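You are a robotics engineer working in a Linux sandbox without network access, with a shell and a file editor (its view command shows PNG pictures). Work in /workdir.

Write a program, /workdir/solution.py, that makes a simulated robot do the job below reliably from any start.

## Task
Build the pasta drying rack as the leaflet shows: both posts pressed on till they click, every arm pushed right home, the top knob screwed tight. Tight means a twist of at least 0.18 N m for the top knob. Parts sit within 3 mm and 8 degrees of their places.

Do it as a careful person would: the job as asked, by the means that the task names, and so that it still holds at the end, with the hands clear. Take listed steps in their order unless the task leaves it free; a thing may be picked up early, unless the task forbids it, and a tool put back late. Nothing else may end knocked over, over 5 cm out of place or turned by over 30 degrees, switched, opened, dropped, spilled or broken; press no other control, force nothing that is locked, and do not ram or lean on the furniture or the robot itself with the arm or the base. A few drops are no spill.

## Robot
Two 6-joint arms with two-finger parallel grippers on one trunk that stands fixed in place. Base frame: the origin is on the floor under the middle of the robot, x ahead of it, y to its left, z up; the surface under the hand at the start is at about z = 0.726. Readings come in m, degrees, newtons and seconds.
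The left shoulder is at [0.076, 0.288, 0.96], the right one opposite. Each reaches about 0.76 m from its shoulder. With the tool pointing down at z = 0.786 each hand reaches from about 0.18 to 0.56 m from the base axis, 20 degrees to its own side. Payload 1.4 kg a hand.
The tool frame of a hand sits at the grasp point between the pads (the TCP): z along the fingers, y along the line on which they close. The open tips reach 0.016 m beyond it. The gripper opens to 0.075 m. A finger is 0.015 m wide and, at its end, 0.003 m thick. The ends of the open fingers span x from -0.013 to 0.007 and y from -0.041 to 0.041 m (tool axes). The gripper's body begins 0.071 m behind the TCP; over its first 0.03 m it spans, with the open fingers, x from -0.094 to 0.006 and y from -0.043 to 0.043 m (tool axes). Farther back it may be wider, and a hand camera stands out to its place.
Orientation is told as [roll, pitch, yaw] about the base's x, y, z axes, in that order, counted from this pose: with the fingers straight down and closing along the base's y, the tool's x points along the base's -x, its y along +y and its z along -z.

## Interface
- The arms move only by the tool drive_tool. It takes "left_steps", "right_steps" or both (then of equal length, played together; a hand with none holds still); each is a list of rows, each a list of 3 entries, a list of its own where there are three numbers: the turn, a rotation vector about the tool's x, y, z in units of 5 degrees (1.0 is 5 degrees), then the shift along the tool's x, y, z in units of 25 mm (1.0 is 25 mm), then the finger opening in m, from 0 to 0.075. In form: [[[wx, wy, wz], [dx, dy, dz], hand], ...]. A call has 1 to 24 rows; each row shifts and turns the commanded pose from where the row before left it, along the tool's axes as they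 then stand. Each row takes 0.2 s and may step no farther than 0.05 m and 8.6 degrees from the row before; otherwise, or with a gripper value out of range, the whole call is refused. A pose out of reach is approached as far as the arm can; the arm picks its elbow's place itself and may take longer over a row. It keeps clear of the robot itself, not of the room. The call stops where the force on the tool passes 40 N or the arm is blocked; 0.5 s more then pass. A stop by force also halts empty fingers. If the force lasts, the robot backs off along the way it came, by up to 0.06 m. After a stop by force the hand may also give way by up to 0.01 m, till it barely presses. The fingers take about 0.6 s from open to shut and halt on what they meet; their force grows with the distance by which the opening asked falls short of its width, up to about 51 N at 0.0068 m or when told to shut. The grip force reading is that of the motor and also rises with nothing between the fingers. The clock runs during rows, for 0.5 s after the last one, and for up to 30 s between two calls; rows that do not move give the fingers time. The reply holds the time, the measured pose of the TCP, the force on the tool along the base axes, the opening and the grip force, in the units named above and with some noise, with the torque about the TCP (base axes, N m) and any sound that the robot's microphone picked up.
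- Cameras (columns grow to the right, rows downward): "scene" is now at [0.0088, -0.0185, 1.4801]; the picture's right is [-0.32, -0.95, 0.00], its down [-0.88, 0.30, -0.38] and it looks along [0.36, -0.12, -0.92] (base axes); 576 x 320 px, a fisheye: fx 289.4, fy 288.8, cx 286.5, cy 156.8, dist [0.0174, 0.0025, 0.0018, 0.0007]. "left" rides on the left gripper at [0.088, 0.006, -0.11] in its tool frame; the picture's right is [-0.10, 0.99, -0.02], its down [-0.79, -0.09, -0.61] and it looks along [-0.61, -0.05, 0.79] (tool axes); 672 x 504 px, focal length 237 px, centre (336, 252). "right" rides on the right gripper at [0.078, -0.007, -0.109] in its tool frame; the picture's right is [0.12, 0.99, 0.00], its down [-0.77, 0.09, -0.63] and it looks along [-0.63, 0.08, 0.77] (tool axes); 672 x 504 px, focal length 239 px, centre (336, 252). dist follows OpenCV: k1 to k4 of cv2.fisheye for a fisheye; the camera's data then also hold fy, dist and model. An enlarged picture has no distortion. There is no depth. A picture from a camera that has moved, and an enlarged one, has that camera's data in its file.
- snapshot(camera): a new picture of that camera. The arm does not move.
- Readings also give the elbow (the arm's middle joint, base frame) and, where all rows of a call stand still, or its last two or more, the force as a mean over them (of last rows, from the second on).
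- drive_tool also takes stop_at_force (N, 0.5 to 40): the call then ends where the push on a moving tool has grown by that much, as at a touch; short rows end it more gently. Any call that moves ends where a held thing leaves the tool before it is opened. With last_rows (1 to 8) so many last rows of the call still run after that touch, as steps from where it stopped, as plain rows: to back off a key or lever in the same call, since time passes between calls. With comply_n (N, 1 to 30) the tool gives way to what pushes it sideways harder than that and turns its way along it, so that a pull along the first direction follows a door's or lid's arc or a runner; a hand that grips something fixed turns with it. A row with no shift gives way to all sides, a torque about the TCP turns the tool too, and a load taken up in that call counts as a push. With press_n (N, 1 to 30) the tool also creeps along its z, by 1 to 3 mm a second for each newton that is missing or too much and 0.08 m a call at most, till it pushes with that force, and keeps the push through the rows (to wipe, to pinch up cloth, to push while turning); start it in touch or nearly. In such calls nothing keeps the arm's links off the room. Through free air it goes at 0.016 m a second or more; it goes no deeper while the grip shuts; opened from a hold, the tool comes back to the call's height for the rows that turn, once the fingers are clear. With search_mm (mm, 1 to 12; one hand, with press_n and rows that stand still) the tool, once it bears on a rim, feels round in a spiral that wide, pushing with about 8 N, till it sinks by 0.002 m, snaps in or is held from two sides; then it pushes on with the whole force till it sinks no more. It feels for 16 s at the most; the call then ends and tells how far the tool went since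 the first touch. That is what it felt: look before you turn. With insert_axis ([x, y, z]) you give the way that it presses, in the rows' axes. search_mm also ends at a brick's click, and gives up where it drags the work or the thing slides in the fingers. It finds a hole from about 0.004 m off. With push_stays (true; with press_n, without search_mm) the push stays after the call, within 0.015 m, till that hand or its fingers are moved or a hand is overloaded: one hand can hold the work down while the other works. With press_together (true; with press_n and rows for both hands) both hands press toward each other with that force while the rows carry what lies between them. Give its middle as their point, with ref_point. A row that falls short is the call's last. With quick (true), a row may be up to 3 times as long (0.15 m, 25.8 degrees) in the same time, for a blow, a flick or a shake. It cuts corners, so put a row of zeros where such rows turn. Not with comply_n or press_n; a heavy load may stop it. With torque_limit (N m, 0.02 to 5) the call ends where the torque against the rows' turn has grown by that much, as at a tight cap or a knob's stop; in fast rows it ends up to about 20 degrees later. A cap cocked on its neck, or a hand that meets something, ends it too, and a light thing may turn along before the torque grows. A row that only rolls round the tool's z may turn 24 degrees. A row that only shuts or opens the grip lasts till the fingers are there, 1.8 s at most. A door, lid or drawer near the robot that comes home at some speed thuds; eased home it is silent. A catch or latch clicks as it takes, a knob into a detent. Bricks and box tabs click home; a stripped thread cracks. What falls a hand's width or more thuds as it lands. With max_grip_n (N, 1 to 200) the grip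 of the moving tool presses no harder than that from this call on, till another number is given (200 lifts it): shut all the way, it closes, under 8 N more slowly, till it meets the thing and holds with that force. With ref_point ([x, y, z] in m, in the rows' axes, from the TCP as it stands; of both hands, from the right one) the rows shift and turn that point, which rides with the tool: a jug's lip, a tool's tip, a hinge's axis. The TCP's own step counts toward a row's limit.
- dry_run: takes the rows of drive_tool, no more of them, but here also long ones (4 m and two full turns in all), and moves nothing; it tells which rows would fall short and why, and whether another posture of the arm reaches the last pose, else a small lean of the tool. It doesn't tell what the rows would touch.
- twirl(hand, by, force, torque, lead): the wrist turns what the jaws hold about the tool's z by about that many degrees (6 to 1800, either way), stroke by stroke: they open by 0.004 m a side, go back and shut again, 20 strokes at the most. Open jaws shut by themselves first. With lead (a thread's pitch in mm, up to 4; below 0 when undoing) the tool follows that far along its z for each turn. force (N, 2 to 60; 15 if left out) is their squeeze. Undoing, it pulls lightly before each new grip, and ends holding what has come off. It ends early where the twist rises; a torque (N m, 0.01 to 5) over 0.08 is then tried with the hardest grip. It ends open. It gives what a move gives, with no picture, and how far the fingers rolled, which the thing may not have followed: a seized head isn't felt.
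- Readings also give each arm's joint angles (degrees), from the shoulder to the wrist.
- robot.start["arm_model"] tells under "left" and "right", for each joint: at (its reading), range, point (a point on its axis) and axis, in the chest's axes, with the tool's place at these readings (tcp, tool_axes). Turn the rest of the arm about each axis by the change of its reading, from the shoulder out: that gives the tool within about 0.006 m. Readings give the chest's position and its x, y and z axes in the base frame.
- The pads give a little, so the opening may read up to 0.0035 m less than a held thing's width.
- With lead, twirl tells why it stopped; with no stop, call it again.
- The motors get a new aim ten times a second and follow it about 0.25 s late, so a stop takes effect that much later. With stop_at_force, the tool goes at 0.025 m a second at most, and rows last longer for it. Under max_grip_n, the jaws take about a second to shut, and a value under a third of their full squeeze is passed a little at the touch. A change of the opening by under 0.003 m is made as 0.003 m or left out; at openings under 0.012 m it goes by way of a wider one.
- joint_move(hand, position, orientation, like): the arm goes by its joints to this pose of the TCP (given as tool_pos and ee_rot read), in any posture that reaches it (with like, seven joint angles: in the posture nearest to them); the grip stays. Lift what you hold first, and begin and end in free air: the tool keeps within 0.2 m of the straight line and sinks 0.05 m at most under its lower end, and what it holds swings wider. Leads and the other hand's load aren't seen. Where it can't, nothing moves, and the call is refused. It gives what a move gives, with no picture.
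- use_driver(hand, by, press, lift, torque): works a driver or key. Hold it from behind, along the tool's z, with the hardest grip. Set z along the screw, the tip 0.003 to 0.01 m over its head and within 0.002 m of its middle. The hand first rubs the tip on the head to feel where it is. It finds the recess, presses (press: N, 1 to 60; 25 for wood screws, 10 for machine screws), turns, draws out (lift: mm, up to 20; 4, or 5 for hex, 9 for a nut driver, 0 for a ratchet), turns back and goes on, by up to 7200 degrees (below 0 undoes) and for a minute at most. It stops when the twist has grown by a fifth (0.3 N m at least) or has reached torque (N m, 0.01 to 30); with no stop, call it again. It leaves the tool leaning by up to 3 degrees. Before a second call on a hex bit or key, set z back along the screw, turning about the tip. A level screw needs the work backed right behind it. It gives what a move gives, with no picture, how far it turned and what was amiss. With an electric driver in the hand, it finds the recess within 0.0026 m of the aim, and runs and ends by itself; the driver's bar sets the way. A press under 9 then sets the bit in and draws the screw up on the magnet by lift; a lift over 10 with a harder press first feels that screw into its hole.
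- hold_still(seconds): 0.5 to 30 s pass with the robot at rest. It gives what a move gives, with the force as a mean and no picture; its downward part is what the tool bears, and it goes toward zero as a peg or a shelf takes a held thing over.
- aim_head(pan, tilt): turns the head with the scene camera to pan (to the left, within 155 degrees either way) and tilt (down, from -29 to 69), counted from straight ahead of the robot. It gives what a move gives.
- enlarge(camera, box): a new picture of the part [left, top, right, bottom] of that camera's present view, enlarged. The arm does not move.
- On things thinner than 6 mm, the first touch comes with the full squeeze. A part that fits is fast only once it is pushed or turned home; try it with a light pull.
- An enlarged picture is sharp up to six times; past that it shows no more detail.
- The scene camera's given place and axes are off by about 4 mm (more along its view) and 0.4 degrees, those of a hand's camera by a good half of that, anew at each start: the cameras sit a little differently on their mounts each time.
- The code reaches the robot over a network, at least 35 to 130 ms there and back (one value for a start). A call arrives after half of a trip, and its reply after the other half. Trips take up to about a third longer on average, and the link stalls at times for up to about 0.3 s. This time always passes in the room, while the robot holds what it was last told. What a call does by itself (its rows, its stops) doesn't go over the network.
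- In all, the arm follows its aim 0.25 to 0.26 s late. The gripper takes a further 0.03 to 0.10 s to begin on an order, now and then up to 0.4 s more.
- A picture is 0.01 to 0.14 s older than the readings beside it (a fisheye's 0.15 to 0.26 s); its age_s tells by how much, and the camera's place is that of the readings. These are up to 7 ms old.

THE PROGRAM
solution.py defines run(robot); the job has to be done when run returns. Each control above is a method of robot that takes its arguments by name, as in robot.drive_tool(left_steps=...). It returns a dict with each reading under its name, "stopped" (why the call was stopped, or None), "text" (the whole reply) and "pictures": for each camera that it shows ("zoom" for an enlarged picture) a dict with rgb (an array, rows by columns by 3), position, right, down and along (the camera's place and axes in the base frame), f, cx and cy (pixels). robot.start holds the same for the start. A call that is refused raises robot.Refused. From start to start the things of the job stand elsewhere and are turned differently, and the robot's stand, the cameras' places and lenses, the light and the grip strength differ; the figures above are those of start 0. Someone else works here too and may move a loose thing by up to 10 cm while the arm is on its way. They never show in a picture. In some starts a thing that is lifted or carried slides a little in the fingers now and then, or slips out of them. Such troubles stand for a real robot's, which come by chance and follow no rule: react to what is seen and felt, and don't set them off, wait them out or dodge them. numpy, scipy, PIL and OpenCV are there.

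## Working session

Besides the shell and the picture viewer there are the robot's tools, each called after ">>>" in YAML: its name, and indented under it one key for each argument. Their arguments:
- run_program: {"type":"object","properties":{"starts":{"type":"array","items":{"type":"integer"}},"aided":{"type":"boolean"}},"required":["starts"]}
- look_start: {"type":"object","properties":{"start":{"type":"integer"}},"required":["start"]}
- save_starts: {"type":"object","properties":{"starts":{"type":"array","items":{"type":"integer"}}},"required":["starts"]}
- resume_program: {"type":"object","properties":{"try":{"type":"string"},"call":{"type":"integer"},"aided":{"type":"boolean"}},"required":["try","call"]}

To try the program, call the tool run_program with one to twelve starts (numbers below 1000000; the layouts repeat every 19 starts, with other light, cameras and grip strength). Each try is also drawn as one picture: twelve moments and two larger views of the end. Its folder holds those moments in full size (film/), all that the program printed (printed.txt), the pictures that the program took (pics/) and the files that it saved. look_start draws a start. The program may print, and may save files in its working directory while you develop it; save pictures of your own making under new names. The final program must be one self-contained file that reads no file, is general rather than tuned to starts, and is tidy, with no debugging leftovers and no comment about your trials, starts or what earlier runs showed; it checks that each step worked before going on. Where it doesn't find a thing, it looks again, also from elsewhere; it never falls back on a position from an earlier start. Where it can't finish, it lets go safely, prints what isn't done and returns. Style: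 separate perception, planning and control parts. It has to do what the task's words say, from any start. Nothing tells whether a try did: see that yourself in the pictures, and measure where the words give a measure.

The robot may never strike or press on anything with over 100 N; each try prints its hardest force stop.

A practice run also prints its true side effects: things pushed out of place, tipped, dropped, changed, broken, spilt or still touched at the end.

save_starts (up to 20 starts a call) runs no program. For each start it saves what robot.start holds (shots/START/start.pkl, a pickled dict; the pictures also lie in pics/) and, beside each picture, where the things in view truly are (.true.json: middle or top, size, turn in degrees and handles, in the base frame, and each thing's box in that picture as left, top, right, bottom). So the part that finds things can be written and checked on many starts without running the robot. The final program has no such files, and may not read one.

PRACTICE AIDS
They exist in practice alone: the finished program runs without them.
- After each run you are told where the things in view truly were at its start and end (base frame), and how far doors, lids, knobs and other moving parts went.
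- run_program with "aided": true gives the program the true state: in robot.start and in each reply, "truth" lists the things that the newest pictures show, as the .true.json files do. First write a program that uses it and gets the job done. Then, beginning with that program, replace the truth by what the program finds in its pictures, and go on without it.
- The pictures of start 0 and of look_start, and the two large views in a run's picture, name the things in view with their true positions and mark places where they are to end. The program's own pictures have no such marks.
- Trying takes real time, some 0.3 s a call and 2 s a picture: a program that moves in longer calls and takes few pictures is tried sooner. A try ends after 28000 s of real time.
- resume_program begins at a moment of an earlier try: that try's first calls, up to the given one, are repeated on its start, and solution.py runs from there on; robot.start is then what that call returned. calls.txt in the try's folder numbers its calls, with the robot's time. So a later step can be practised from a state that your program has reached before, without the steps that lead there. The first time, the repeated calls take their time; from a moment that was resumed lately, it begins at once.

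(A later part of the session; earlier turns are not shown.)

```bash
cd /workdir && cat src/g_planning.py
```

```text
# ======================================================================================
# Planning: clearances, routes and grasps
# ======================================================================================

HOVER, STAND_OFF = 50 * MM, 25 * MM


class Trouble(Exception):
    """A step that didn't work."""


class Clearance:
    """Tells how far one arm, with what it carries, stays from everything else."""

    def __init__(self, world, hand, opening=None, ignore=(), load=None):
        self.world, self.hand = world, hand
        carried = world.carried(hand.tool)
        things = [p for p in world.parts if p not in carried] + [world.board, world.plate] + world.other(hand).bodies
        things = [t for t in things + [world.leaflet] if t is not None and t not in ignore]
        berth = lambda thing: 0 if isinstance(thing, Part) else 4 * MM if thing is world.leaflet else 12 * MM
        self.balls = np.vstack([place_balls(t.world, t.shape.balls) + (0, 0, 0, berth(t)) for t in things])
        half = (hand.width if opening is None else opening) / 2
        on_tool = [(np.eye(4), hand.tool), (hand.camera.local, hand.camera), *zip((shift(half * Y), shift(-half * Y)), hand.fingers)]
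        self.members = [(-1, hand.tool.local @ T, node.shape) for T, node in on_tool]
        self.members += [(i, np.eye(4), hand.limbs[i - 1].shape) for i in (2, 3)]
        if load is None:
            load = np.vstack([np.zeros((0, 4))] + [place_balls(inv(hand.tool.world), p.balls) for p in carried])
        self.load = place_balls(hand.tool.local, load)

    @staticmethod
    def _placed(frames, points):
        return points @ frames[:, :3, :3].transpose(0, 2, 1) + frames[:, None, :3, 3]

    def _near(self, centres, reach):
        return self.balls[(norm(self.balls[:, :3] - centres) - self.balls[:, 3]).min(0) < reach]

    def __call__(self, joints, enough=0.03):
        """The clearance at each row of joints, up to enough; it is negative also where the row is out of reach."""
        joints = np.nan_to_num(np.atleast_2d(joints), nan=9.0)
        links = self.hand.links(joints)
        room = np.where(self.hand.kinematics.margin(joints) > 0, enough, -1.0)
        for index, offset, shape in self.members:
            frames, spare = links[index] @ offset, max(shape.slack - 1.5 * MM, 0)
            corners = self._placed(frames, shape.corners)
            room = np.minimum(room, (corners[..., 2] - self.world.ground(corners)).min(1) - spare)
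            near = self._near(self._placed(frames, shape.centre[None]), shape.radius + enough)
            local = self._placed(inv(frames), near[:, :3])
            for planes in shape.pieces if len(near) else ():
                room = np.minimum(room, ((local @ planes[:, :3].T + planes[:, 3]).max(2) - near[:, 3]).min(1) - spare)
        for ball, centres in zip(self.load, self._placed(links[-1], self.load[:, :3]).transpose(1, 0, 2)):
            room = np.minimum(room, centres[:, 2] - self.world.ground(centres) - ball[3])
            room = np.minimum(room, (norm(self.balls[:, :3] - centres[:, None]) - self.balls[:, 3]).min(1) - ball[3])
        return room


def leg(start, goal, step=2.5 * DEG):
    return np.linspace(start, goal, 2 + int(norm(np.nan_to_num(goal - start) * (1, 1, 1, 0.6, 0.5, 0.4)) / step))


class Planner:
    """Chooses routes and grasps. It moves nothing."""

    SHADOW, AWKWARD = 0.2, 9

    def __init__(self, world):
        self.world = world
        self.random = np.random.default_rng(0)
        self.failed = []

    def rest_pose(self, hand):
        """Beside the shoulder, out of the head's view of the work."""
        return shift(0.23, 0.46 * hand.side, 0.98) @ turn(2, 40 * DEG * hand.side) @ turn(1, 170 * DEG)

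    def route(self, hand, goal):
        """Joint waypoints from where the arm is to the goal's joints, with as wide a berth as can be had."""
        clearance = Clearance(self.world, hand)
        if clearance(goal)[0] < -2 * MM:
            raise Trouble(f"the {hand.name} hand can't get there")
        for berth in (25 * MM, 10 * MM, 3 * MM):
            route = self._route(hand, goal, clearance, berth)
            if route:
                return route
        raise Trouble(f"no free route for the {hand.name} hand")

    def _route(self, hand, goal, clearance, berth):
        """A route that keeps this berth, except close to its ends, or None."""
        start = hand.joints
        ends = np.array([start, goal])
        tight = clearance(ends)

        def clear(a, b):
            rows = leg(a, b)
            away = norm((rows[:, None] - ends) * (1, 1, 1, 0.6, 0.5, 0.4))
            return (clearance(rows) >= np.minimum(berth, (tight - 1.5 * MM + 2.4 * berth * away).min(1))).all()

        def exits(joints):
            T = hand.pose_at(joints)
            ways = [0.06 * Z, 0.13 * Z, -0.08 * T[:3, 2], 0.08 * hand.side * Y, 0.08 * Z - 0.08 * T[:3, 2], -0.08 * X]
            return [joints] + [q for q in hand.solve(np.array([shift(way) @ T for way in ways])) if clear(joints, q)]

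        if clear(start, goal):
            return [start, goal]
        pairs = sorted(itertools.product(exits(start), exits(goal)), key=lambda p: norm(np.diff([start, *p, goal], axis=0)).sum())
        for a, b in pairs:
            if clear(a, b):
                return [start, a, b, goal]
        for attempt in range(400):
            a, b = pairs[self.random.integers(len(pairs))]
            via = a + self.random.uniform(0, 1, 6) * (b - a) + self.random.normal(0, (12 + attempt / 12) * DEG, 6)
            if clearance(via)[0] >= berth and abs(hand.pose_at(via)[1, 3]) < 0.55 and clear(a, via) and clear(via, b):
                return [start, a, via, b, goal]
        return None

    def retreat(self, hand):
        """Where an open hand draws back to: along its fingers if it can, else more or less upward."""
        T = hand.tool.world
        ways = np.array([0.9 * HOVER * size * unit(up * Z - T[:3, 2]) for size in (1, 0.6) for up in (0, 0.5, 1.5, 10)])
        joints = hand.solve(np.array([[shift(share * way) @ T for way in ways] for share in (0.3, 0.6, 1)]))
        room = Clearance(self.world, hand)(joints.reshape(-1, 6), 2 * MM).reshape(3, -1)
        return shift(ways[np.argmax(room.sum(0))]) @ T

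    def lookouts(self, hand, count):
        """Joints, as different as can be, from which the hand's camera overlooks its half of the board."""
        world, chosen, poses = self.world, [], []
        for _ in range(1500):
            target = place(world.board.world, (self.random.uniform(-0.03, 0.05), hand.side * self.random.uniform(0, 0.2), 0))
            slant, way, roll = self.random.uniform((125, -180, -180), (175, 180, 180)) * DEG
            camera = shift(target) @ turn(2, way) @ turn(1, slant) @ turn(2, roll) @ shift(0, 0.04, -self.random.uniform(0.26, 0.36))
            poses.append(camera @ inv(hand.mount))
        joints = hand.solve(np.array(poses))
        joints = joints[(hand.kinematics.margin(joints) > 15 * DEG) & (np.abs(joints[:, 4] - np.pi / 2) < 50 * DEG)]
        joints = joints[Clearance(world, hand)(joints, 0.06) >= 0.06]
        chosen = [joints.mean(0)]
        for _ in range(count):
            chosen.append(joints[norm((joints[:, None] - chosen) / joints.std(0)).min(1).argmax()])
        return sorted(chosen[1:], key=lambda q: q[5])

    def room_for(self, part, poses):
        """How far a part would lie from all other things at each of these poses."""
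        world = self.world
        things = [p for p in world.parts if part not in p.chain()] + [world.board]
        others = np.vstack([place_balls(t.world, t.shape.balls) for t in things + [world.leaflet] if t is not None])
        own = [place_balls(T, part.shape.balls)[:, None] for T in poses]
        return np.array([(norm(balls[..., :3] - others[:, :3]) - balls[..., 3] - others[:, 3]).min() for balls in own])

    def site(self):
        """Where to build: a pose on the board whose y axis is the line on which the two hands push in a pair of arms."""
        world, kit = self.world, self.world.kit
        limit = (Kit.BOARD[0] - 62) * kit.mm
        spots = place(world.board.world, [(x, y, 0) for x in np.linspace(-limit, limit, 19) for y in np.arange(-10, 11) * 0.01])
        room = self.room_for(world.foot, [shift(spot) for spot in spots])
        cost = 3 * np.exp(-room / (4 * MM)) + np.square(place(inv(world.board.world), spots)[:, 1] / 0.06)
        for part in world.loose("hub") + world.loose("short post") + world.loose("knob"):
            cost += np.exp(-np.square(norm(spots - part.middle) / 0.15))
        sites = np.array([[shift(spot) @ turn(2, yaw * DEG) for yaw in range(-20, 21, 5)] for spot in spots])
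        arms = [shift(height * kit.mm * Z) @ kit.seats("arm", "hub")[0] for height in (160, 221)]
        holds = [shift(0.085 * Z) @ turn(2, np.pi) @ turn(1, 240 * DEG), shift(0.115 * Z) @ turn(1, 145 * DEG)]
        strain = sum(np.exp(-hand.ease(sites @ turn(2, hand.side * np.pi / 2) @ arm @ hold).clip(-0.2) / (12 * DEG))
                     for hand in world.hands for arm in arms for hold in holds)
        return sites[np.unravel_index(np.argmin(cost[:, None] + strain), strain.shape)]

    def grasps(self, part, style):
        """Tool poses in the part's frame, and what each costs."""
        if part.kind == "hub":
            ways = (np.arange(6) + 0.5) * np.pi / 3
        else:
            ways = heading(part.world[2, :3]) + np.arange(24) * np.pi / 12
        height, tilt, depth, way = np.array(list(itertools.product(style.heights, style.tilts, style.depths, ways)), float).T
        poses = turn(2, way) @ turn(1, tilt * DEG)
        poses[:, :3, 3] = np.outer(height * self.world.kit.mm, Z) - poses[:, :3, 2] * (16 - depth[:, None]) * MM
        lean, rise = (part.world @ poses)[:, 2, 1:3].T
        usable = (rise < -0.1) & (np.abs(lean) < 0.55)
        return poses[usable], (style.cost(height, tilt, depth) + np.square(lean / 0.25))[usable]

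    def distrust(self, hand, part, grasps):
        """What these grasps cost more for being like those that have led to trouble."""
        traits = lambda G: np.concatenate([G[..., 2, :] / (0.2, 0.2, 0.2, 8 * MM), norm(G[..., None, :2, 3]) / (3 * MM)], -1)
        alike = [hold for hold in self.failed if hold.hand is hand and hold.part.kind == part.kind]
        return sum(1.5 * np.exp(-np.square(norm(traits(grasps) - traits(hold.grasp))) / 2) for hold in alike)

    def crowding(self, hand, grasps):
        """What these grasps of an arm cost for taking the hand near the middle of the hub, where the other hand works."""
        points = np.r_[hand.tool.shape.corners, place(hand.camera.local, hand.camera.shape.corners)]
        tools = self.world.kit.seats("arm", "hub")[0] @ grasps
        return 4 * np.exp(-(points @ tools[:, 0, :3].T + tools[:, 0, 3]).min(0) / (14 * MM))

    def choose(self, part, errand, style, below=np.inf):
        """The best hold by which a part can be taken and brought to one of the errand's goals, or None."""
        world, best, empty = self.world, Hold(below), np.zeros((0, 4))
        grasps, plain = self.grasps(part, style)
        taking = np.array([hover(part, part.world @ grasps, share) for share in (0, 0.3, 1)])
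        for hand in (hand for hand in errand.hands if not hand.held):
            first, base = hand.ease(taking).min(0), plain + self.distrust(hand, part, grasps)
            if part.kind == "arm" and errand.seats:
                base = base + self.crowding(hand, grasps)
            usable = np.flatnonzero((first > 2 * DEG) & (base < best.cost))
            leaving = hand.solve(errand.stations(np.array(errand.goals)[:, None] @ grasps[usable]))
            second = hand.kinematics.margin(leaving).min(0)
            costs = np.where(second > 4 * DEG, 4 * np.exp(-second / (12 * DEG)), np.inf) + np.c_[errand.costs]
            costs += base[usable] + 2 * np.exp(-first[usable] / (8 * DEG))
            yielding = [] if world.other(hand).held else world.other(hand).bodies
            for opening, extra in style.openings(world.kit):
                before = Clearance(world, hand, opening, yielding, empty)
                after = Clearance(world, hand, opening, yielding + world.carried(part.chain()[-1]), empty)
                for i in np.argsort(costs.min(0)):
                    if costs[:, i].min() + extra >= best.cost:
                        break
                    totals = costs[:, i] + extra + cramp(before(hand.solve(taking[:, usable[i]]), 0.01).min(), 1.5 * MM)
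                    for k in np.argsort(totals)[:6]:
                        if totals[k] < best.cost:
                            cost = totals[k] + cramp(after(leaving[:, k, i], 0.02).min(), 4 * MM)
                            if cost < best.cost:
                                best = Hold(cost, hand, part, part.world, grasps[usable[i]], errand.goals[k], opening)
        return best if best.hand else None

    def direct(self, parts, errand):
        """A hold on the first of these loose parts that isn't awkward to bring to a goal, else the best one, or None."""
        best = Hold(np.inf)
        for part in parts:
            for twin in part.twins() if best.cost > self.AWKWARD else ():
                with part.imagined(twin):
                    best = self.choose(part, errand, CARRYING[part.kind], best.cost) or best
        return best if best.hand else None

    def resting_places(self, part, like, count):
        """Poses, lying as in the pose like or else standing, on free and flat spots away from the rack."""
        world, (deep, wide) = self.world, np.array(Kit.BOARD) * self.world.kit.mm
        axis = like[:3, 2] * ((0, 0, 1) if abs(like[2, 2]) > 0.7 else (1, 1, 0))
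        attitudes = [frame(axis, like[:3, 0])] + [np.eye(4)] * (part.kind in ("hub", "knob", "short post"))
        poses = []
        for x, y, yaw in self.random.uniform((0.04 - deep, -wide, 0), (deep + 0.12, wide, 2 * np.pi), (12 * count, 3)):
            T = turn(2, yaw) @ attitudes[len(poses) % len(attitudes)] @ shift(-part.shape.centre)
            spot, corners = place(world.board.world, (x, y, 0)), place(T, part.shape.corners)
            under = world.ground(spot + np.r_[0.6 * corners, wreath(0.025, 0, 0, 8)[:, :3]])
            if np.ptp(under) == 0 and world.plausible(spot) and norm((spot - world.foot.middle)[:2]) > self.SHADOW:
                poses.append(shift(*spot[:2], under[0] - corners[:, 2].min()) @ T)
        return [T for T, room in zip(poses, self.room_for(part, poses)) if room > 15 * MM][:count]

    def aside(self, part, like, hands):
        """The errand of laying a part on a free spot near the pose like, within easy reach and not behind the rack."""
        places = self.resting_places(part, like, 120)
        spots = np.array(places)[:, :3, 3]
        moves = np.array([norm(difference(T, like) / units(200, 120)) for T in places])
        reach = np.min([norm((spots - hand.kinematics.base)[:, :2]) for hand in self.world.hands], 0)
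        behind = np.exp(-np.square((spots - self.world.foot.middle)[:, 1] / 0.15))
        return Errand(hands, places, HOVER * Z, moves + (reach / 0.48) ** 8 + 4 * behind + 2 * np.exp(-self.room_for(part, places) / 0.03))

    def detour(self, parts, errand, below):
        """A hold by which a part can be laid where it is easy to take for an errand, or nearer to that; else None."""
        for part in parts[:2]:
            places, costs, hold = [], [], None
            for _ in range(8):
                for T in self.resting_places(part, part.world, 60):
                    with part.imagined(T):
                        costs.append((self.choose(part, errand, CARRYING[part.kind], 8) or Hold(np.inf)).cost)
                    places.append(T)
                good = [T for T, cost in zip(places, costs) if cost < np.inf][:30]
                if good:
                    further = [10 + min(norm(difference(T, G) / units(100, 20)) for G in good) for T in places]
                    laying = Errand(self.world.hands, places, HOVER * Z, np.minimum(costs, further))
                    hold = self.choose(part, laying, MOVING[part.kind], below)
                if hold and hold.cost < 5 + len(places) / 60:
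                    break
            if hold:
                return hold
        return None

    def best_goal(self, hand, errand):
        """The goal that a hand can best bring its part to, or None."""
        room, grasp = Clearance(self.world, hand, load=np.zeros((0, 4))), inv(hand.held.local)
        best = (np.inf, None)
        for goal, cost in zip(errand.goals, itertools.cycle(errand.costs)):
            joints = hand.solve(errand.stations(goal @ grasp))
            ease = hand.kinematics.margin(joints).min()
            spare = room(joints).min() if ease > 0 else -1
            if spare > -1.5 * MM:
                cost += 4 * np.exp(-ease / (12 * DEG)) + 4 * np.exp(-spare / (6 * MM))
                best = (cost, goal) if cost < best[0] else best
        return best[1]

    def screwing_grasp(self):
        """The tool's pose in the knob's frame that lets the hand swing farthest round it."""
        return shift(18 * self.world.kit.mm * Z) @ turn(1, 143 * DEG) @ shift(-10 * MM * Z)

    def way_back(self, hand):
        """Where a hand is to lay down what it holds: where it came from if it can, else on a free spot."""
        goal = self.best_goal(hand, Errand([hand], [hand.origin], HOVER * Z))
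        goal = self.best_goal(hand, self.aside(hand.held, hand.origin, [hand])) if goal is None else goal
        if goal is None:
            raise Trouble(f"there is no place for the {hand.held.kind}")
        return goal


def cramp(room, scale):
    """What it costs to work with so little room."""
    return 3 * np.exp(-room / scale) if room > 0.5 * MM else np.inf


def hover(part, tool, share=1.0):
    """Where the tool waits before it takes a part: above a loose one, and drawn back from one on the rack."""
    return shift(share * HOVER * Z) @ tool if part.parent is None else tool @ shift(-share * HOVER * Z)


class Errand:
    """Poses, to one of which one of these hands is to bring a part; way_out leads from there to where it waits first."""

    def __init__(self, hands, goals, way_out=0 * Z, costs=(0,)):
        self.hands, self.goals, self.costs = hands, goals, np.array(costs)
        self.moves, self.seats = [np.eye(4), shift(way_out)], None

    @classmethod
    def onto(cls, under, kind, seats, hands):
        """The errand of bringing a part of this kind to one of these seats on another, and of twisting it there."""
        goals = [under.world @ seat for seat in seats]
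        errand = cls(hands, goals, goals[0][:3, 2] * (under.kit.entry(kind, under.kind) + STAND_OFF))
        errand.moves += [goals[0] @ turn(2, spin * DEG) @ inv(goals[0]) for spin in (-30, 30) if kind == "knob"]
        errand.seats = seats
        return errand

    def stations(self, tool):
        """The tool's poses at the goal, before it and after it."""
        return np.array([move @ tool for move in self.moves] + [tool @ shift(-HOVER * Z)])


class Hold:
    """A plan to take a part: its pose when the plan was made, the tool's pose in its frame, and its goal."""

    def __init__(self, cost, hand=None, part=None, origin=None, grasp=None, goal=None, opening=None):
        self.cost, self.hand, self.part, self.origin = cost, hand, part, origin
        self.grasp, self.goal, self.opening = grasp, goal, opening


class Mate:
    """A held part and the seat that it is to take on the part under it."""

    def __init__(self, hand, under, seat):
        self.hand, self.part, self.under = hand, hand.held, under
        self.seat, self.entry = seat, under.kit.entry(hand.held.kind, under.kind)
        self.aside = np.zeros(3)

    @property
    def home(self):
        """The pose that is aimed at: the seat, or a little aside of it."""
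        return shift(self.aside) @ self.under.world @ self.seat

    @property
    def blind_way(self):
        """The way across the seat's axis along which the hand's camera judges worst."""
        return frame(self.home[:3, 2], place(self.home, self.entry * Z) - self.hand.camera.world[:3, 3])[:3, 0]

    @property
    def offset(self):
        return gap(inv(self.home) @ self.part.world)

    @property
    def height(self):
        """How far the part still has to go along its axis."""
        return self.offset[2]

    def tool_at(self, height, spin=0):
        return self.home @ shift(height * Z) @ turn(2, spin) @ inv(self.part.local)


class Style:
    """How a kind of part is best held. Heights run along its axis; a tilt of 180 degrees is straight from
    above, and less than that puts the hand's camera lower; depths tell how far the finger tips pass its axis."""

    def __init__(self, width, heights, tilts, best_tilts, depths):
        self.width, self.heights, self.tilts, self.best_tilts, self.depths = width, heights, tilts, best_tilts, depths

    def cost(self, height, tilt, depth):
        slant = np.square(np.subtract.outer(self.best_tilts, tilt) / 30).min(0)
        return np.abs(height - self.heights[0]) / 30 + slant + np.abs(depth - self.depths[0]) / 8

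    def openings(self, kit):
        """How wide the fingers may stand as they come, and what that costs."""
        return [(min(Hand.OPEN, self.width * kit.mm + spare * MM), cost) for spare, cost in ((18, 0), (9, 1.5))]


CARRYING = {"foot": Style(43, (25,), range(130, 211, 10), [170], (6, 4)),
            "long post": Style(26, (75, 55, 95, 120), range(100, 261, 10), [120], (12, 8, 5)),
            "hub": Style(52.5, (14, 18), range(120, 231, 4), [140], (12, 8, 4, 0)),
            "arm": Style(11, (92, 104, 80, 68, 58), [*range(100, 136, 5), *range(210, 271, 10)], [135, 225], (8, 6, 4, 2)),
            "short post": Style(26, (22,), range(95, 261, 5), [130], (12, 8, 5)),
            "knob": Style(30, (18,), range(110, 221, 5), [143], (6,))}
MOVING = {kind: Style(style.width, style.heights + {"arm": (56, 44)}.get(kind, ()), range(30, 331, 10),
                      range(60, 301, 30), style.depths) for kind, style in CARRYING.items()}
PRESSING = {"long post": Style(26, (130,), range(120, 171, 10), [150], (12,)),
            "hub": Style(52.5, (14,), range(100, 231, 10), [140], (12, 8, 5)),
            "arm": Style(11, (115,), [*range(110, 166, 5), *range(200, 251, 10)], [140, 200], (12, 8)),
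            "short post": Style(26, (24,), range(120, 171, 10), [150], (12,)),
            "knob": CARRYING["knob"]}
```

```bash
cd /workdir && cat src/f_eyes.py src/c_world.py
```

```text
# ======================================================================================
# Perception: taking pictures and keeping the world up to date
# ======================================================================================


class Eyes:
    """Takes pictures and corrects the world's poses by them."""

    PLAY = spread(1.8, 0.5) + spread(0, (0.4, 0.4, 0.6), shift(-0.044, 0, -0.17))
    JOINT_ERRORS = np.array([1, 0.7, 0.7, 2, 2, 3]) * DEG
    ENOUGH = 0.62

    def __init__(self, link, world):
        self.link, self.world = link, world
        self.lenses = {name: (data["f"], np.array([data["cx"], data["cy"]]), np.array(data["rgb"].shape[1::-1]))
                       for name, data in link.start["pictures"].items()}

    def _enlarge(self, name, camera, middle, size):
        whole = self.lenses[name][2]
        size = np.minimum(size, whole)
        corner = np.clip(middle - size / 2, 0, whole - size)
        reply = self.link.call("enlarge", camera=name, box=[int(v) for v in (*corner, *(corner + size))])
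        data = reply["pictures"]["zoom"]
        if name == "scene":
            self.world.head.local = camera_pose(data)
        return Picture(data, camera)

    def shoot(self, hand, points, border=10 * MM):
        """A picture of these points from a hand's camera, or from the head if hand is None."""
        name, camera = (hand.name, hand.camera) if hand else ("scene", self.world.scene)
        f, centre, whole = self.lenses[name]
        local = place(inv(camera.world), points)
        plane = local[:, :2] / np.maximum(local[:, 2:], 0.01)
        pixels = np.clip(centre + f * (plane if hand else unit(plane) * np.arctan(norm(plane))[:, None]), 0, whole)
        aspect = np.array([1, 0.75 if hand else 1])
        wide = ((np.ptp(pixels, axis=0) + 2 * border * f / np.median(norm(local))) / aspect).max()
        return self._enlarge(name, camera, (pixels.min(0) + pixels.max(0)) / 2, max(wide, whole[0] / 6) * aspect)

    def aim(self, pan):
        self.link.call("aim_head", pan=pan, tilt=58)
        self.link.call("hold_still", seconds=0.5)

    def tiles(self):
        """Six enlarged pictures from the head that cover the table in front of the robot."""
        f, centre, _ = self.lenses["scene"]
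        return [self._enlarge("scene", self.world.scene, centre + f * np.array([u, v]), np.full(2, 0.47 * f))
                for u in (-0.43, 0, 0.43) for v in (-0.12, 0.19)]

    def first_survey(self):
        """Finds the board, the leaflet and the parts. Returns the pictures, or None if the work isn't seen."""
        world, pictures = self.world, self.tiles()
        world.parts = []
        seen = PlanView(pictures, world.top).board()
        if seen is None:
            return None
        world.kit.resize(seen[1])
        world.board.local = seen[0] @ shift(-Kit.BOARD[0] * world.kit.mm * X)
        survey = Survey(world, pictures)
        edge = survey.leaflet()
        world.leaflet = None if edge is None else Leaflet(edge)
        scale = survey.gauge()
        if scale is None:
            return None
        world.kit.resize(scale)
        Fit(pictures, [world.board], {world.board: spread((6, 6, 0), (0, 0, 1))}, world.bodies()).run()
        self.complete(survey)
        return pictures

    def missing(self):
        counts = {kind: count - sum(p.kind == kind for p in self.world.parts) for kind, count in Kit.COUNT.items()}
        return {kind: count for kind, count in counts.items() if count}

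    def complete(self, survey):
        for kind in ("foot", "long post", "arm", "hub", "knob", "short post"):
            if kind in self.missing():
                self.world.parts += survey.find(kind, self.missing()[kind])

    def resurvey(self):
        """Looks over the table anew, forgets the parts that aren't where they were, and searches for them."""
        world, pictures = self.world, self.tiles()
        Fit(pictures, [world.board], {world.board: spread((4, 4, 0), (0, 0, 0.7))}, world.bodies()).run()
        if len(world.rack) > 1 and not self._find_rack(pictures):
            raise Trouble("the rack isn't seen standing")
        for part in [part for part in world.parts if not part.home and world.carried(part) == [part]]:
            if part.chain()[-1] in world.parts:
                if part.parent:
                    self._slide(pictures, part)
                fit = Fit(pictures, [part], {part: 4 * self._play(part, 2)}, world.bodies()).run()
                if fit.denies(part, self.ENOUGH):
                    log("gone", part.kind, "%.2f %d" % (fit.certainty(part), fit.support()[1]))
                    world.forget(part)
        self._find_seated(pictures)
        self.complete(Survey(world, pictures))

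    def _find_seated(self, pictures):
        """Looks whether missing parts sit in the rack's free seats."""
        world = self.world
        for kind, under, seat in world.free_seats():
            part = Part(kind, world.kit, seat)
            part.parent, part.seat = under, seat
            if kind in self.missing() and self._slide(pictures, part) > Survey.SURE:
                log("found seated", kind, part.offset / MM)
                world.parts.append(part)

    def _find_rack(self, pictures):
        """Finds the rack again, also if it has been slid. Tells whether it was found."""
        foot, start = self.world.foot, self.world.foot.world
        for reach in (0, 4):
            guesses = [shift(*slide, 0) @ start for slide in itertools.product(np.arange(-reach, reach + 1) * 0.03, repeat=2)]
            best_fit(pictures, foot, guesses, lambda _: foot.level_spread(9, 0.2, 0.2, 0), [self.world.plate])
            if self._find_turn(pictures, 28 + 15 * reach) > self.ENOUGH:
                return True
        foot.world = start
        return False

    def _find_turn(self, pictures, most=28):
        """Finds how the rack is turned, within so many degrees. Returns the share of edges that agree."""
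        world, foot, results = self.world, self.world.foot, []
        for guess in [foot.world @ turn(2, angle * DEG) for angle in range(-most, most + 1, 4)]:
            foot.world = guess
            fit = Fit(pictures, world.rack, {**self._hands_play(), foot: self._play(foot, 3)}, world.bodies()).run()
            results.append((fit.support()[0], foot.world))
            fit.undo()
        share, foot.world = max(results, key=lambda result: result[0])
        log("find turn", np.round([r[0] for r in results], 2))
        return share

    def sight(self, hand, tries=1):
        """Finds where a hand's camera is from the parts that it sees. Returns the picture and the joints, or None."""
        world = self.world
        whole = self.lenses[hand.name][2]
        picture = self._enlarge(hand.name, hand.camera, whole * (0.5, 0.42), whole * 0.55)
        bodies, results = world.parts + [world.board], []
        for error in [0, *np.random.default_rng(0).normal(0, self.JOINT_ERRORS, (tries - 1, 6))]:
            hand.tool.world = hand.links(hand.joints + error)[-1]
            Fit([picture], bodies, {hand.tool: spread(5, 2)}, world.bodies()).run(tolerances=(3,))
            fit = Fit([picture], bodies, {hand.tool: spread(4, 1)}, world.bodies()).run()
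            results.append((fit.support()[0], hand.tool.local))
            if results[-1][0] > 0.86:
                break
        share, best = max(results, key=lambda result: result[0])
        log("%.2f/%d" % (share, len(results)))
        hand.tool.local = best if share > 0.7 else np.eye(4)
        picture.camera = Node(hand.camera.world)
        picture.blockers = [Node(body.world, None, body.shape) for body in hand.bodies]
        return (picture, hand.joints) if share > 0.7 else None

    def calibrate(self, tiles, sights):
        """Finds the errors of the joints and the cameras, and the true size and place of the work.

        First all pictures are brought to agree with each other, then with the joints' readings.
        """
        world = self.world
        things = world.parts + [world.board]
        views = [(hand, *view) for hand in sights for view in sights[hand]]
        free = {part: loose_spread(part) / 4 for part in world.parts}
        free.update({picture.camera: spread(4, 1) for _, picture, _ in views})
        free.update({world.scene: spread(6, 0.5), world.board: spread((2, 2, 0.2), (0.02, 0.02, 0.3))})
        Fit(tiles + [view[1] for view in views], things, free, [world.plate]).run(False, (1.0, 0.5, 0.3))

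        def moved(T, x):
            lever = T[:3, 3] - centre
            return shift(centre + x[:3]) @ turn(2, x[3]) @ pose(T, lever * (1 + x[4]))

        def misfit(x):
            errors = dict(zip(world.hands, x[5:].reshape(2, 2, 6)))
            rows = [gap(inv(world.head.world) @ moved(world.scene.world, x)) / units(4.5, 0.4)]
            for hand, picture, joints in views:
                camera = hand.kinematics.forward(joints + errors[hand][0]) @ hand.camera.local @ nudge(errors[hand][1])
                rows.append(gap(inv(camera) @ moved(picture.camera.world, x)) / units(1.2, 0.3))
            for zero, mount in errors.values():
                rows += [zero / self.JOINT_ERRORS, mount / units(2, 0.25)]
            return np.concatenate(rows)

        centre = world.board.middle
        result = least_squares(misfit, np.zeros(29), x_scale=0.01, loss="cauchy", f_scale=3)
        x = result.x
        world.kit.resize(world.kit.mm / MM * (1 + x[4]))
        for node in things + [world.scene] + [world.leaflet] * (world.leaflet is not None):
            node.world = moved(node.world, x)
        for hand, (zero, mount) in zip(world.hands, x[5:].reshape(2, 2, 6)):
            hand.zero, hand.camera.local, hand.tool.local = zero, hand.camera.local @ nudge(mount), np.eye(4)
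            hand.update(self.link.reply)
        return result

    def _play(self, part, across):
        """How far a part may have moved against what carries it; the rack may have slid by across mm."""
        if part.parent is None:
            tall = len(self.world.carried(part)) > 1
            return part.level_spread(across, 0.2, 0.2, 0.5 * across) if tall else loose_spread(part) / 4
        if not isinstance(part.parent, Part):
            return spread((0.7, 0.3, 0.7), (0.7, 1.2, 0.7), inv(part.local))
        if part.kind == "arm":
            return spread((0.2, 0.2, 0.5 if part.home else 1.5), (0.8, 0.8, 0))
        return spread((0.15, 0.15, 0.15 if part.home else 1), (0.2, 0.2, 1))

    def _hands_play(self):
        return {hand.tool: self.PLAY for hand in self.world.hands}

    def _fit(self, pictures, parts, across, first=True):
        """Fits these parts of the rack and in the hands. If its hubs and arms don't agree, the rack may have turned."""
        free = {**self._hands_play(), **{part: self._play(part, across) for part in parts}}
        fit = Fit(pictures, parts, free, self.world.bodies()).run()
        show(fit)
        share, count = fit.support([part for part in self.world.rack if part.kind in ("hub", "arm") and part.home])
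        if first and share < 0.72 and count > 30:
            fit.undo()
            self._find_turn(pictures)
            return self._fit(pictures, parts, across, False)
        return fit

    def _rephase(self, pictures, part):
        """Finds anew how a part with six-sided ends is turned about its own axis."""
        if part.kind in ("foot", "long post", "short post"):
            guesses = [part.world @ turn(2, angle * DEG) for angle in (0, -10, 10, -20, 20, 30)]
            best_fit(pictures, part, guesses, lambda _: spread(0.3, (0.2, 0.2, 6)), self.world.bodies(), False)

    def locate(self, hand, part, unsure=1):
        """Looks at a loose part from the hand above it, and if need be from the head too. Forgets it if it isn't about there."""
        world, pictures = self.world, []
        for eye, play in ((hand, self._play(part, 2) * unsure ** 2), (None, part.level_spread(5, 4, 5, 8))):
            pictures.append(self.shoot(eye, part.corners, 25 * MM))
            fit = Fit(pictures, world.parts + [world.board], {hand.tool: self.PLAY, part: play}, world.bodies()).run()
            show(fit)
            log("locate", part.kind, sup(fit, [part], None), "%.2f" % fit.certainty(part), mm(hand.tool.local))
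            if fit.certainty(part) >= self.ENOUGH:
                self._rephase(pictures, part)
                return True
            fit.undo()
        world.forget(part)
        world.mirages.append(part)
        return False

    def _needed(self, part, start):
        """The share of a held part's edges that has to agree: less if it still sits in the fingers as at the start."""
        return 0.45 if norm(difference(part.local, start) / units(2.5, 5)) < 1 else self.ENOUGH

    def in_hand(self, hand):
        """Finds how the held part sits in the fingers, also after it has slid. Tells whether it was seen."""
        part, blockers = hand.held, self.world.bodies()
        pictures, start, before = [self.shoot(hand, part.corners, 15 * MM)], part.local, part.world
        unsure = lambda _: spread((2, 0.7, 2), (1.5, 3, 1.5), inv(part.local))
        share = best_fit(pictures, part, [before], unsure, blockers)
        if share < 0.85:
            guesses = [hand.tool.world @ shift(drop * MM * Z) @ turn(1, tilt * DEG) @ start @ shift(slide * MM * Z)
                       for tilt in (0, -10, 10, -20, 20) for slide, drop in ((0, 0), (0, 5), (-8, 0), (8, 0), (-16, 0), (16, 0))]
            share = best_fit(pictures, part, guesses, unsure, blockers, favour=0.1)
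        log("in hand", part.kind, "%.2f" % share, mm(inv(start) @ part.local))
        if share < self._needed(part, start):
            part.local = start
            return False
        return True

    def mating(self, mate, across=2):
        """Measures a held part against its seat. Tells whether both were seen."""
        world, part, start = self.world, mate.part, mate.part.local
        axis = place(mate.home, np.outer((mate.entry - 0.05, mate.entry + 0.04), Z))
        pictures = [self.shoot(mate.hand, axis, 28 * MM), self.shoot(None, np.r_[axis, part.corners], 25 * MM)]
        fit = self._fit(pictures, world.rack + [part], across)
        log("look", sup(fit, world.rack, [part]), (mate.offset / units(1, 1)).round(1), "doubt %.2f" % (fit.doubt(part, mate.under, part.world[:3, 3]) / MM), (world.foot.middle / MM).round(1))
        if fit.support([part])[0] < self._needed(part, start) or fit.support(world.rack)[0] < self.ENOUGH:
            fit.undo()
            return False
        return True

    def _slide(self, pictures, part):
        """Finds how deep a part sits in its seat, where it may have sunk by itself. Returns the share of edges that agree."""
        home, entry = part.parent.world @ part.seat, part.kit.entry(part.kind, part.parent.kind)
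        guesses = [part.world] + [home @ shift(height * Z) for height in np.arange(0, entry, 4 * MM)]
        return best_fit(pictures, part, guesses, lambda _: 4 * self._play(part, 0), self.world.bodies(), favour=0.1)

    def rack(self, hands=(), across=2):
        """Looks at the whole rack from the head and from these hands. Tells whether all of it is there."""
        rack = self.world.rack
        points = np.vstack([part.corners for part in rack])
        top = points[points[:, 2] > points[:, 2].max() - 0.06]
        pictures = [self.shoot(hand, top) for hand in hands] + [self.shoot(None, points)]
        fit = self._fit(pictures, rack, across)
        doubtful = [part for part in rack if part.parent and not part.home and fit.denies(part, 0.75)]
        if doubtful:
            fit.undo()
            self._fit(pictures, [part for part in rack if part not in doubtful], across)
            for part in doubtful:
                self._slide(pictures, part)
            fit = self._fit(pictures, rack, across)
        log("rack", sup(fit, rack), (self.world.foot.middle / MM).round(1), *[p.kind[:3] + "%.1f" % (p.offset[2] / MM) + ("" if p.home else "(%.2f,%.2f,%d)" % (fit.certainty(p), *fit.support([p], rims=True))) for p in rack if p.parent])
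        for part in rack:
            part.gauged = fit.gauges(part)
        if fit.support()[0] < self.ENOUGH or any(fit.denies(part, 0.5) for part in doubtful):
            fit.undo()
            return False
        return True
def camera_pose(data):
    rotation = Rotation.from_matrix(np.c_[data["right"], data["down"], data["along"]])
    return pose(rotation.as_matrix(), data["position"])


def solid(pieces, rods, slack):
    """A piece of the robot: convex pieces, and rods (two ends and a radius, in mm) that stand in for them."""
    shape = Shape(slack=slack * MM)
    for corners in pieces:
        shape.add_piece(corners)
    shape.balls = np.vstack([beads(*rod) for rod in rods]) * MM
    return shape


def finger_shape(side):
    sections = [box(x, np.multiply(side, y), [z]) for z, x, y in
                ((16, (-6, 7), (1.4, 3)), (-15, (-37, 9), (1.8, 8)), (-38, (-60, 10), (3.3, 17)), (-71, (-94, 13), (5.5, 28)))]
    sections[-1] = np.r_[sections[-1], box((-93, 12), (side * 4.6, side * 28), [-57])]
    rods = [((0, side * 3, 10), (3, side * 6, -20), 6), ((-10, side * 3, 0), (-30, side * 5, -30), 6),
            ((0, side * 10, -35), (-35, side * 10, -45), 11), ((0, side * 14, -62), (-80, side * 14, -64), 14)]
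    return solid([np.r_[a, b] for a, b in zip(sections, sections[1:])], rods, 1.5)


class Hand:
    """What is known of one arm: its joints and their errors, its camera, its shape and what it holds."""

    OPEN = 0.075

    def __init__(self, name, start):
        self.name, self.side = name, 1 if name == "left" else -1
        self.kinematics = Kinematics(name, start["chest position"])
        self.zero, self.flex = np.zeros(6), np.zeros(6)
        self.stiction = np.tile([1.6, 1.2, 1.0, 1.15, 1.1, 1.2], (2, 1))
        self.opening, self.aim = self.OPEN, None
        self.held = self.origin = self.mate = None
        cheeks = [box((-94, 13), y, (-92, -60)) for y in ((-45, -18), (18, 45))]
        palm = solid([*cheeks, box((-94, 8), (-18, 18), (-92, -71)), box((-90, -60), (-20, 20), (-115, -90)),
                      prism(2, (-44, 0, 0), 30, (-200, -90)), box((-20, 80), (-6, 6), (-133, -121))],
                     [((-5, y, -78), (-76, y, -78), 19) for y in (-27, 0, 27)] + [((-44, 0, -100), (-44, 0, -170), 34)], 4)
        self.wrist = Node(np.eye(4))
        self.tool = Node(np.eye(4), self.wrist, palm)
        self.mount = inv(read_pose(start, name)) @ camera_pose(start["pictures"][name])
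        housing = solid([box((-15, 15), (-15, 15), (-36, -2))], [((0, 0, -18), (0, 0, -18), 22)], 1)
        self.camera = Node(self.mount, self.tool, housing)
        self.fingers = [Node(np.eye(4), self.tool, finger_shape(side)) for side in (1, -1)]
        self.limbs = [Node(np.eye(4), None, shape) for shape in (
            solid([prism(2, (0, 0, 0), 45, (0, 305))], [((0, 0, 40), (0, 0, 264), 48)], 8),
            solid([box((-40, 275), (-38, 38), (25, 92))], [((0, 0, 40), (245, 0, 60), 42)], 8),
            solid([prism(2, (74, 0, 0), 33, (-45, 80)), box((0, 74), (-38, 38), (-30, 60))], [((74, 0, -15), (74, 0, 50), 36)], 8))]
        self.update(start)

    def update(self, reply):
        self.reading = read_pose(reply, self.name)
        rounded, grain = np.delete(reply[self.name + "_joint angles"], 2) * DEG, units(0.1, 0.1)
        slopes = np.r_[self.kinematics.jacobian(rounded) / grain[:, None], np.eye(6) / grain[3]]
        misses = np.r_[difference(self.reading, self.kinematics.forward(rounded)) / grain, np.zeros(6)]
        self.joints = rounded + np.linalg.lstsq(slopes, misses, rcond=None)[0]
        self.width = reply[self.name + "_width"]
        self.force = np.array(reply.get(self.name + "_mean force", reply[self.name + "_force"]))
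        self.torque = np.array(reply[self.name + "_ft_torque"])
        frames = self.links(self.joints)
        self.wrist.local = frames[-1]
        for limb, T in zip(self.limbs, frames[1:]):
            limb.local = T
        for finger, side in zip(self.fingers, (1, -1)):
            finger.local = shift(side * self.width / 2 * Y)

    def links(self, joints):
        return self.kinematics.links(joints + self.zero - self.flex)

    def pose_at(self, joints):
        """Where the tool truly is at these joint readings."""
        return self.links(joints)[-1] @ self.tool.local

    def solve(self, T):
        """The joint readings at which the tool truly has this pose."""
        return self.kinematics.inverse(T @ inv(self.tool.local)) - self.zero + self.flex

    def ease(self, T):
        return self.kinematics.margin(self.solve(T))

    def rezero(self):
        """Puts the error that was seen in the tool's pose down to the joints, so that it holds in other postures."""
        self.zero = self.kinematics.inverse(self.tool.world) - self.joints
        self.wrist.local, self.tool.local = self.tool.world, np.eye(4)

    def carry(self, part):
        part.attach(self.tool)
        self.held, self.origin = part, part.world

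    @property
    def point(self):
        """The frame that matters in a move, in the tool's frame: that of the held part, if any."""
        return self.held.local if self.held else np.eye(4)

    @property
    def bodies(self):
        return [self.tool, self.camera, *self.fingers, *self.limbs]


class World:
    """Everything that is known about the robot and the work."""

    def __init__(self, start):
        self.hands = [Hand(name, start) for name in HANDS]
        self.head = Node(camera_pose(start["pictures"]["scene"]))
        self.scene = Node(np.eye(4), self.head)
        self.plate = Node(shift(start["chest position"]), None, solid(
            [box((-100, 157), (-410, 410), (-90, -70))], [((145, -400, -80), (145, 400, -80), 14)], 6))
        self.kit = Kit(1.0)
        self.board = Part("board", self.kit, shift(0.73 * Z))
        self.leaflet = None
        self.parts, self.mirages = [], []

    def forget(self, part):
        self.parts = [other for other in self.parts if other is not part]

    @property
    def top(self):
        return self.board.local[2, 3]

    @property
    def table(self):
        return self.top - Kit.BOARD_THICK * self.kit.mm

    def ground(self, points):
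        """The height of the board or of the table under these points."""
        inside = np.abs(place(inv(self.board.world), points)[..., :2]) < np.array(Kit.BOARD) * self.kit.mm
        return self.table + (self.top - self.table) * inside.all(-1)

    def notched(self, point, way):
        """Whether a drying arm with this middle and heading would lie in the notches of the rails."""
        x, y = place(inv(self.board.world), point)[:2] / self.kit.mm
        return 137 < abs(y) < 357 and abs(x + 24) < 47 and abs(wrap(way - heading(self.board.world[:3, 0]), np.pi)) < 8 * DEG

    def bed(self, a, b, radius):
        """The heights of the two ends of a rod that lies from a to b on whatever is there."""
        points, steps, rises = np.linspace(a, b, 29), np.linspace(-1, 1, 29), np.linspace(-35, 35, 141) * MM
        balls = np.vstack([part.balls for part in self.parts + [self.board] if part.parent is None])
        overlap = np.square(balls[:, 3] + radius) - np.square(norm(points[:, None, :2] - balls[:, :2]))
        floor = np.maximum(self.ground(points) + radius, np.where(overlap > 0, balls[:, 2] + np.sqrt(overlap.clip(0)), 0).max(1))
        middles = (floor - np.outer(rises, steps)).max(1)
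        return middles.min() + rises[middles.argmin()] * steps[[0, -1]]

    def plausible(self, point):
        """Whether a loose part may be seen at this point of the table."""
        near = np.abs(place(inv(self.board.world), point)[:2]) < np.array(Kit.BOARD) * self.kit.mm + 0.25
        back = inv(self.plate.world)
        hidden = self.plate.shape.hides(place(back, self.scene.world[:3, 3]), place(back, [point]), 0)[0]
        return near.all() and not hidden and not (self.leaflet and self.leaflet.covers(point))

    def bodies(self):
        return self.parts + [self.plate] + [body for hand in self.hands for body in hand.bodies]

    def loose(self, kind):
        return self.on(None, kind)

    def on(self, under, kind):
        return [part for part in self.parts if part.kind == kind and part.parent is under]

    def arm_in(self, hub, hole):
        """The arm in a hub's hole, or None."""
        way = self.kit.mouth(hole)[:3, 2]
        return next((arm for arm in self.on(hub, "arm") if arm.seat[:3, 2] @ way > 0.9), None)

    def free_seats(self):
        """For each seat of the rack that is ready for its part: the kind of that part, the part under it and the seat."""
        ready = [part for part in self.rack if part.home or part is self.foot]
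        holes = [("arm", hub, seat) for hub in ready if hub.kind == "hub"
                 for hole, seat in enumerate(self.kit.seats("arm", "hub")) if not self.arm_in(hub, hole)]
        return holes + [(kind, part, self.kit.seats(kind, under)[0]) for kind, under in Kit.SEATS
                        for part in ready if part.kind == under and not self.on(part, kind)]

    @property
    def foot(self):
        return next((part for part in self.parts if part.kind == "foot"), None)

    @property
    def rack(self):
        return self.carried(self.foot)

    def carried(self, node):
        """The parts that move with this node."""
        return [part for part in self.parts if node in part.chain()]

    def other(self, hand):
        return self.hands[hand is self.hands[0]]
```

```bash
cd /workdir && ls runs | grep ^050; for s in 190 193 194 195 198 199 200 208; do echo "== $s"; grep -E "tighten|snap|click|Trouble|built|Not done" runs/050_start$s/printed.txt | cut -c1-200; done; cat dev/lg
```

```text
050_start190
050_start191
050_start192
050_start193
050_start194
050_start195
050_start197
050_start198
050_start199
050_start200
050_start206
050_start208
== 190
#452 Trouble: the short post isn't where it was
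== 193
== 194
#194 Trouble: the knob isn't where it was
#583 Trouble: stopped in row 7 (right hand): the held thing left the tool; the commanded pose is now the measured one
== 195
#460 Trouble: the left hand can't get there
== 198
#279 Trouble: the robot refused joint_move: it found no way there; nothing moved
#283 Trouble: the robot refused joint_move: it found no way there; nothing moved
#581 Trouble: a pose was out of reach
== 199
== 200
#344 Trouble: the arm doesn't go in
#522 Trouble: stopped in row 5 (left hand): the arm was blocked (arm near the other arm); the commanded pose is now the measured one
== 208
#!/bin/sh
# dev/lg RUN [extra grep -v pattern]
grep -v " tap ${2:+\\|$2}" /workdir/runs/$1*/dev.txt | sed 's/np.float64//g;s/array//g;s/  */ /g;s/\[ /[/g' | cut -c1-${W:-190}
```

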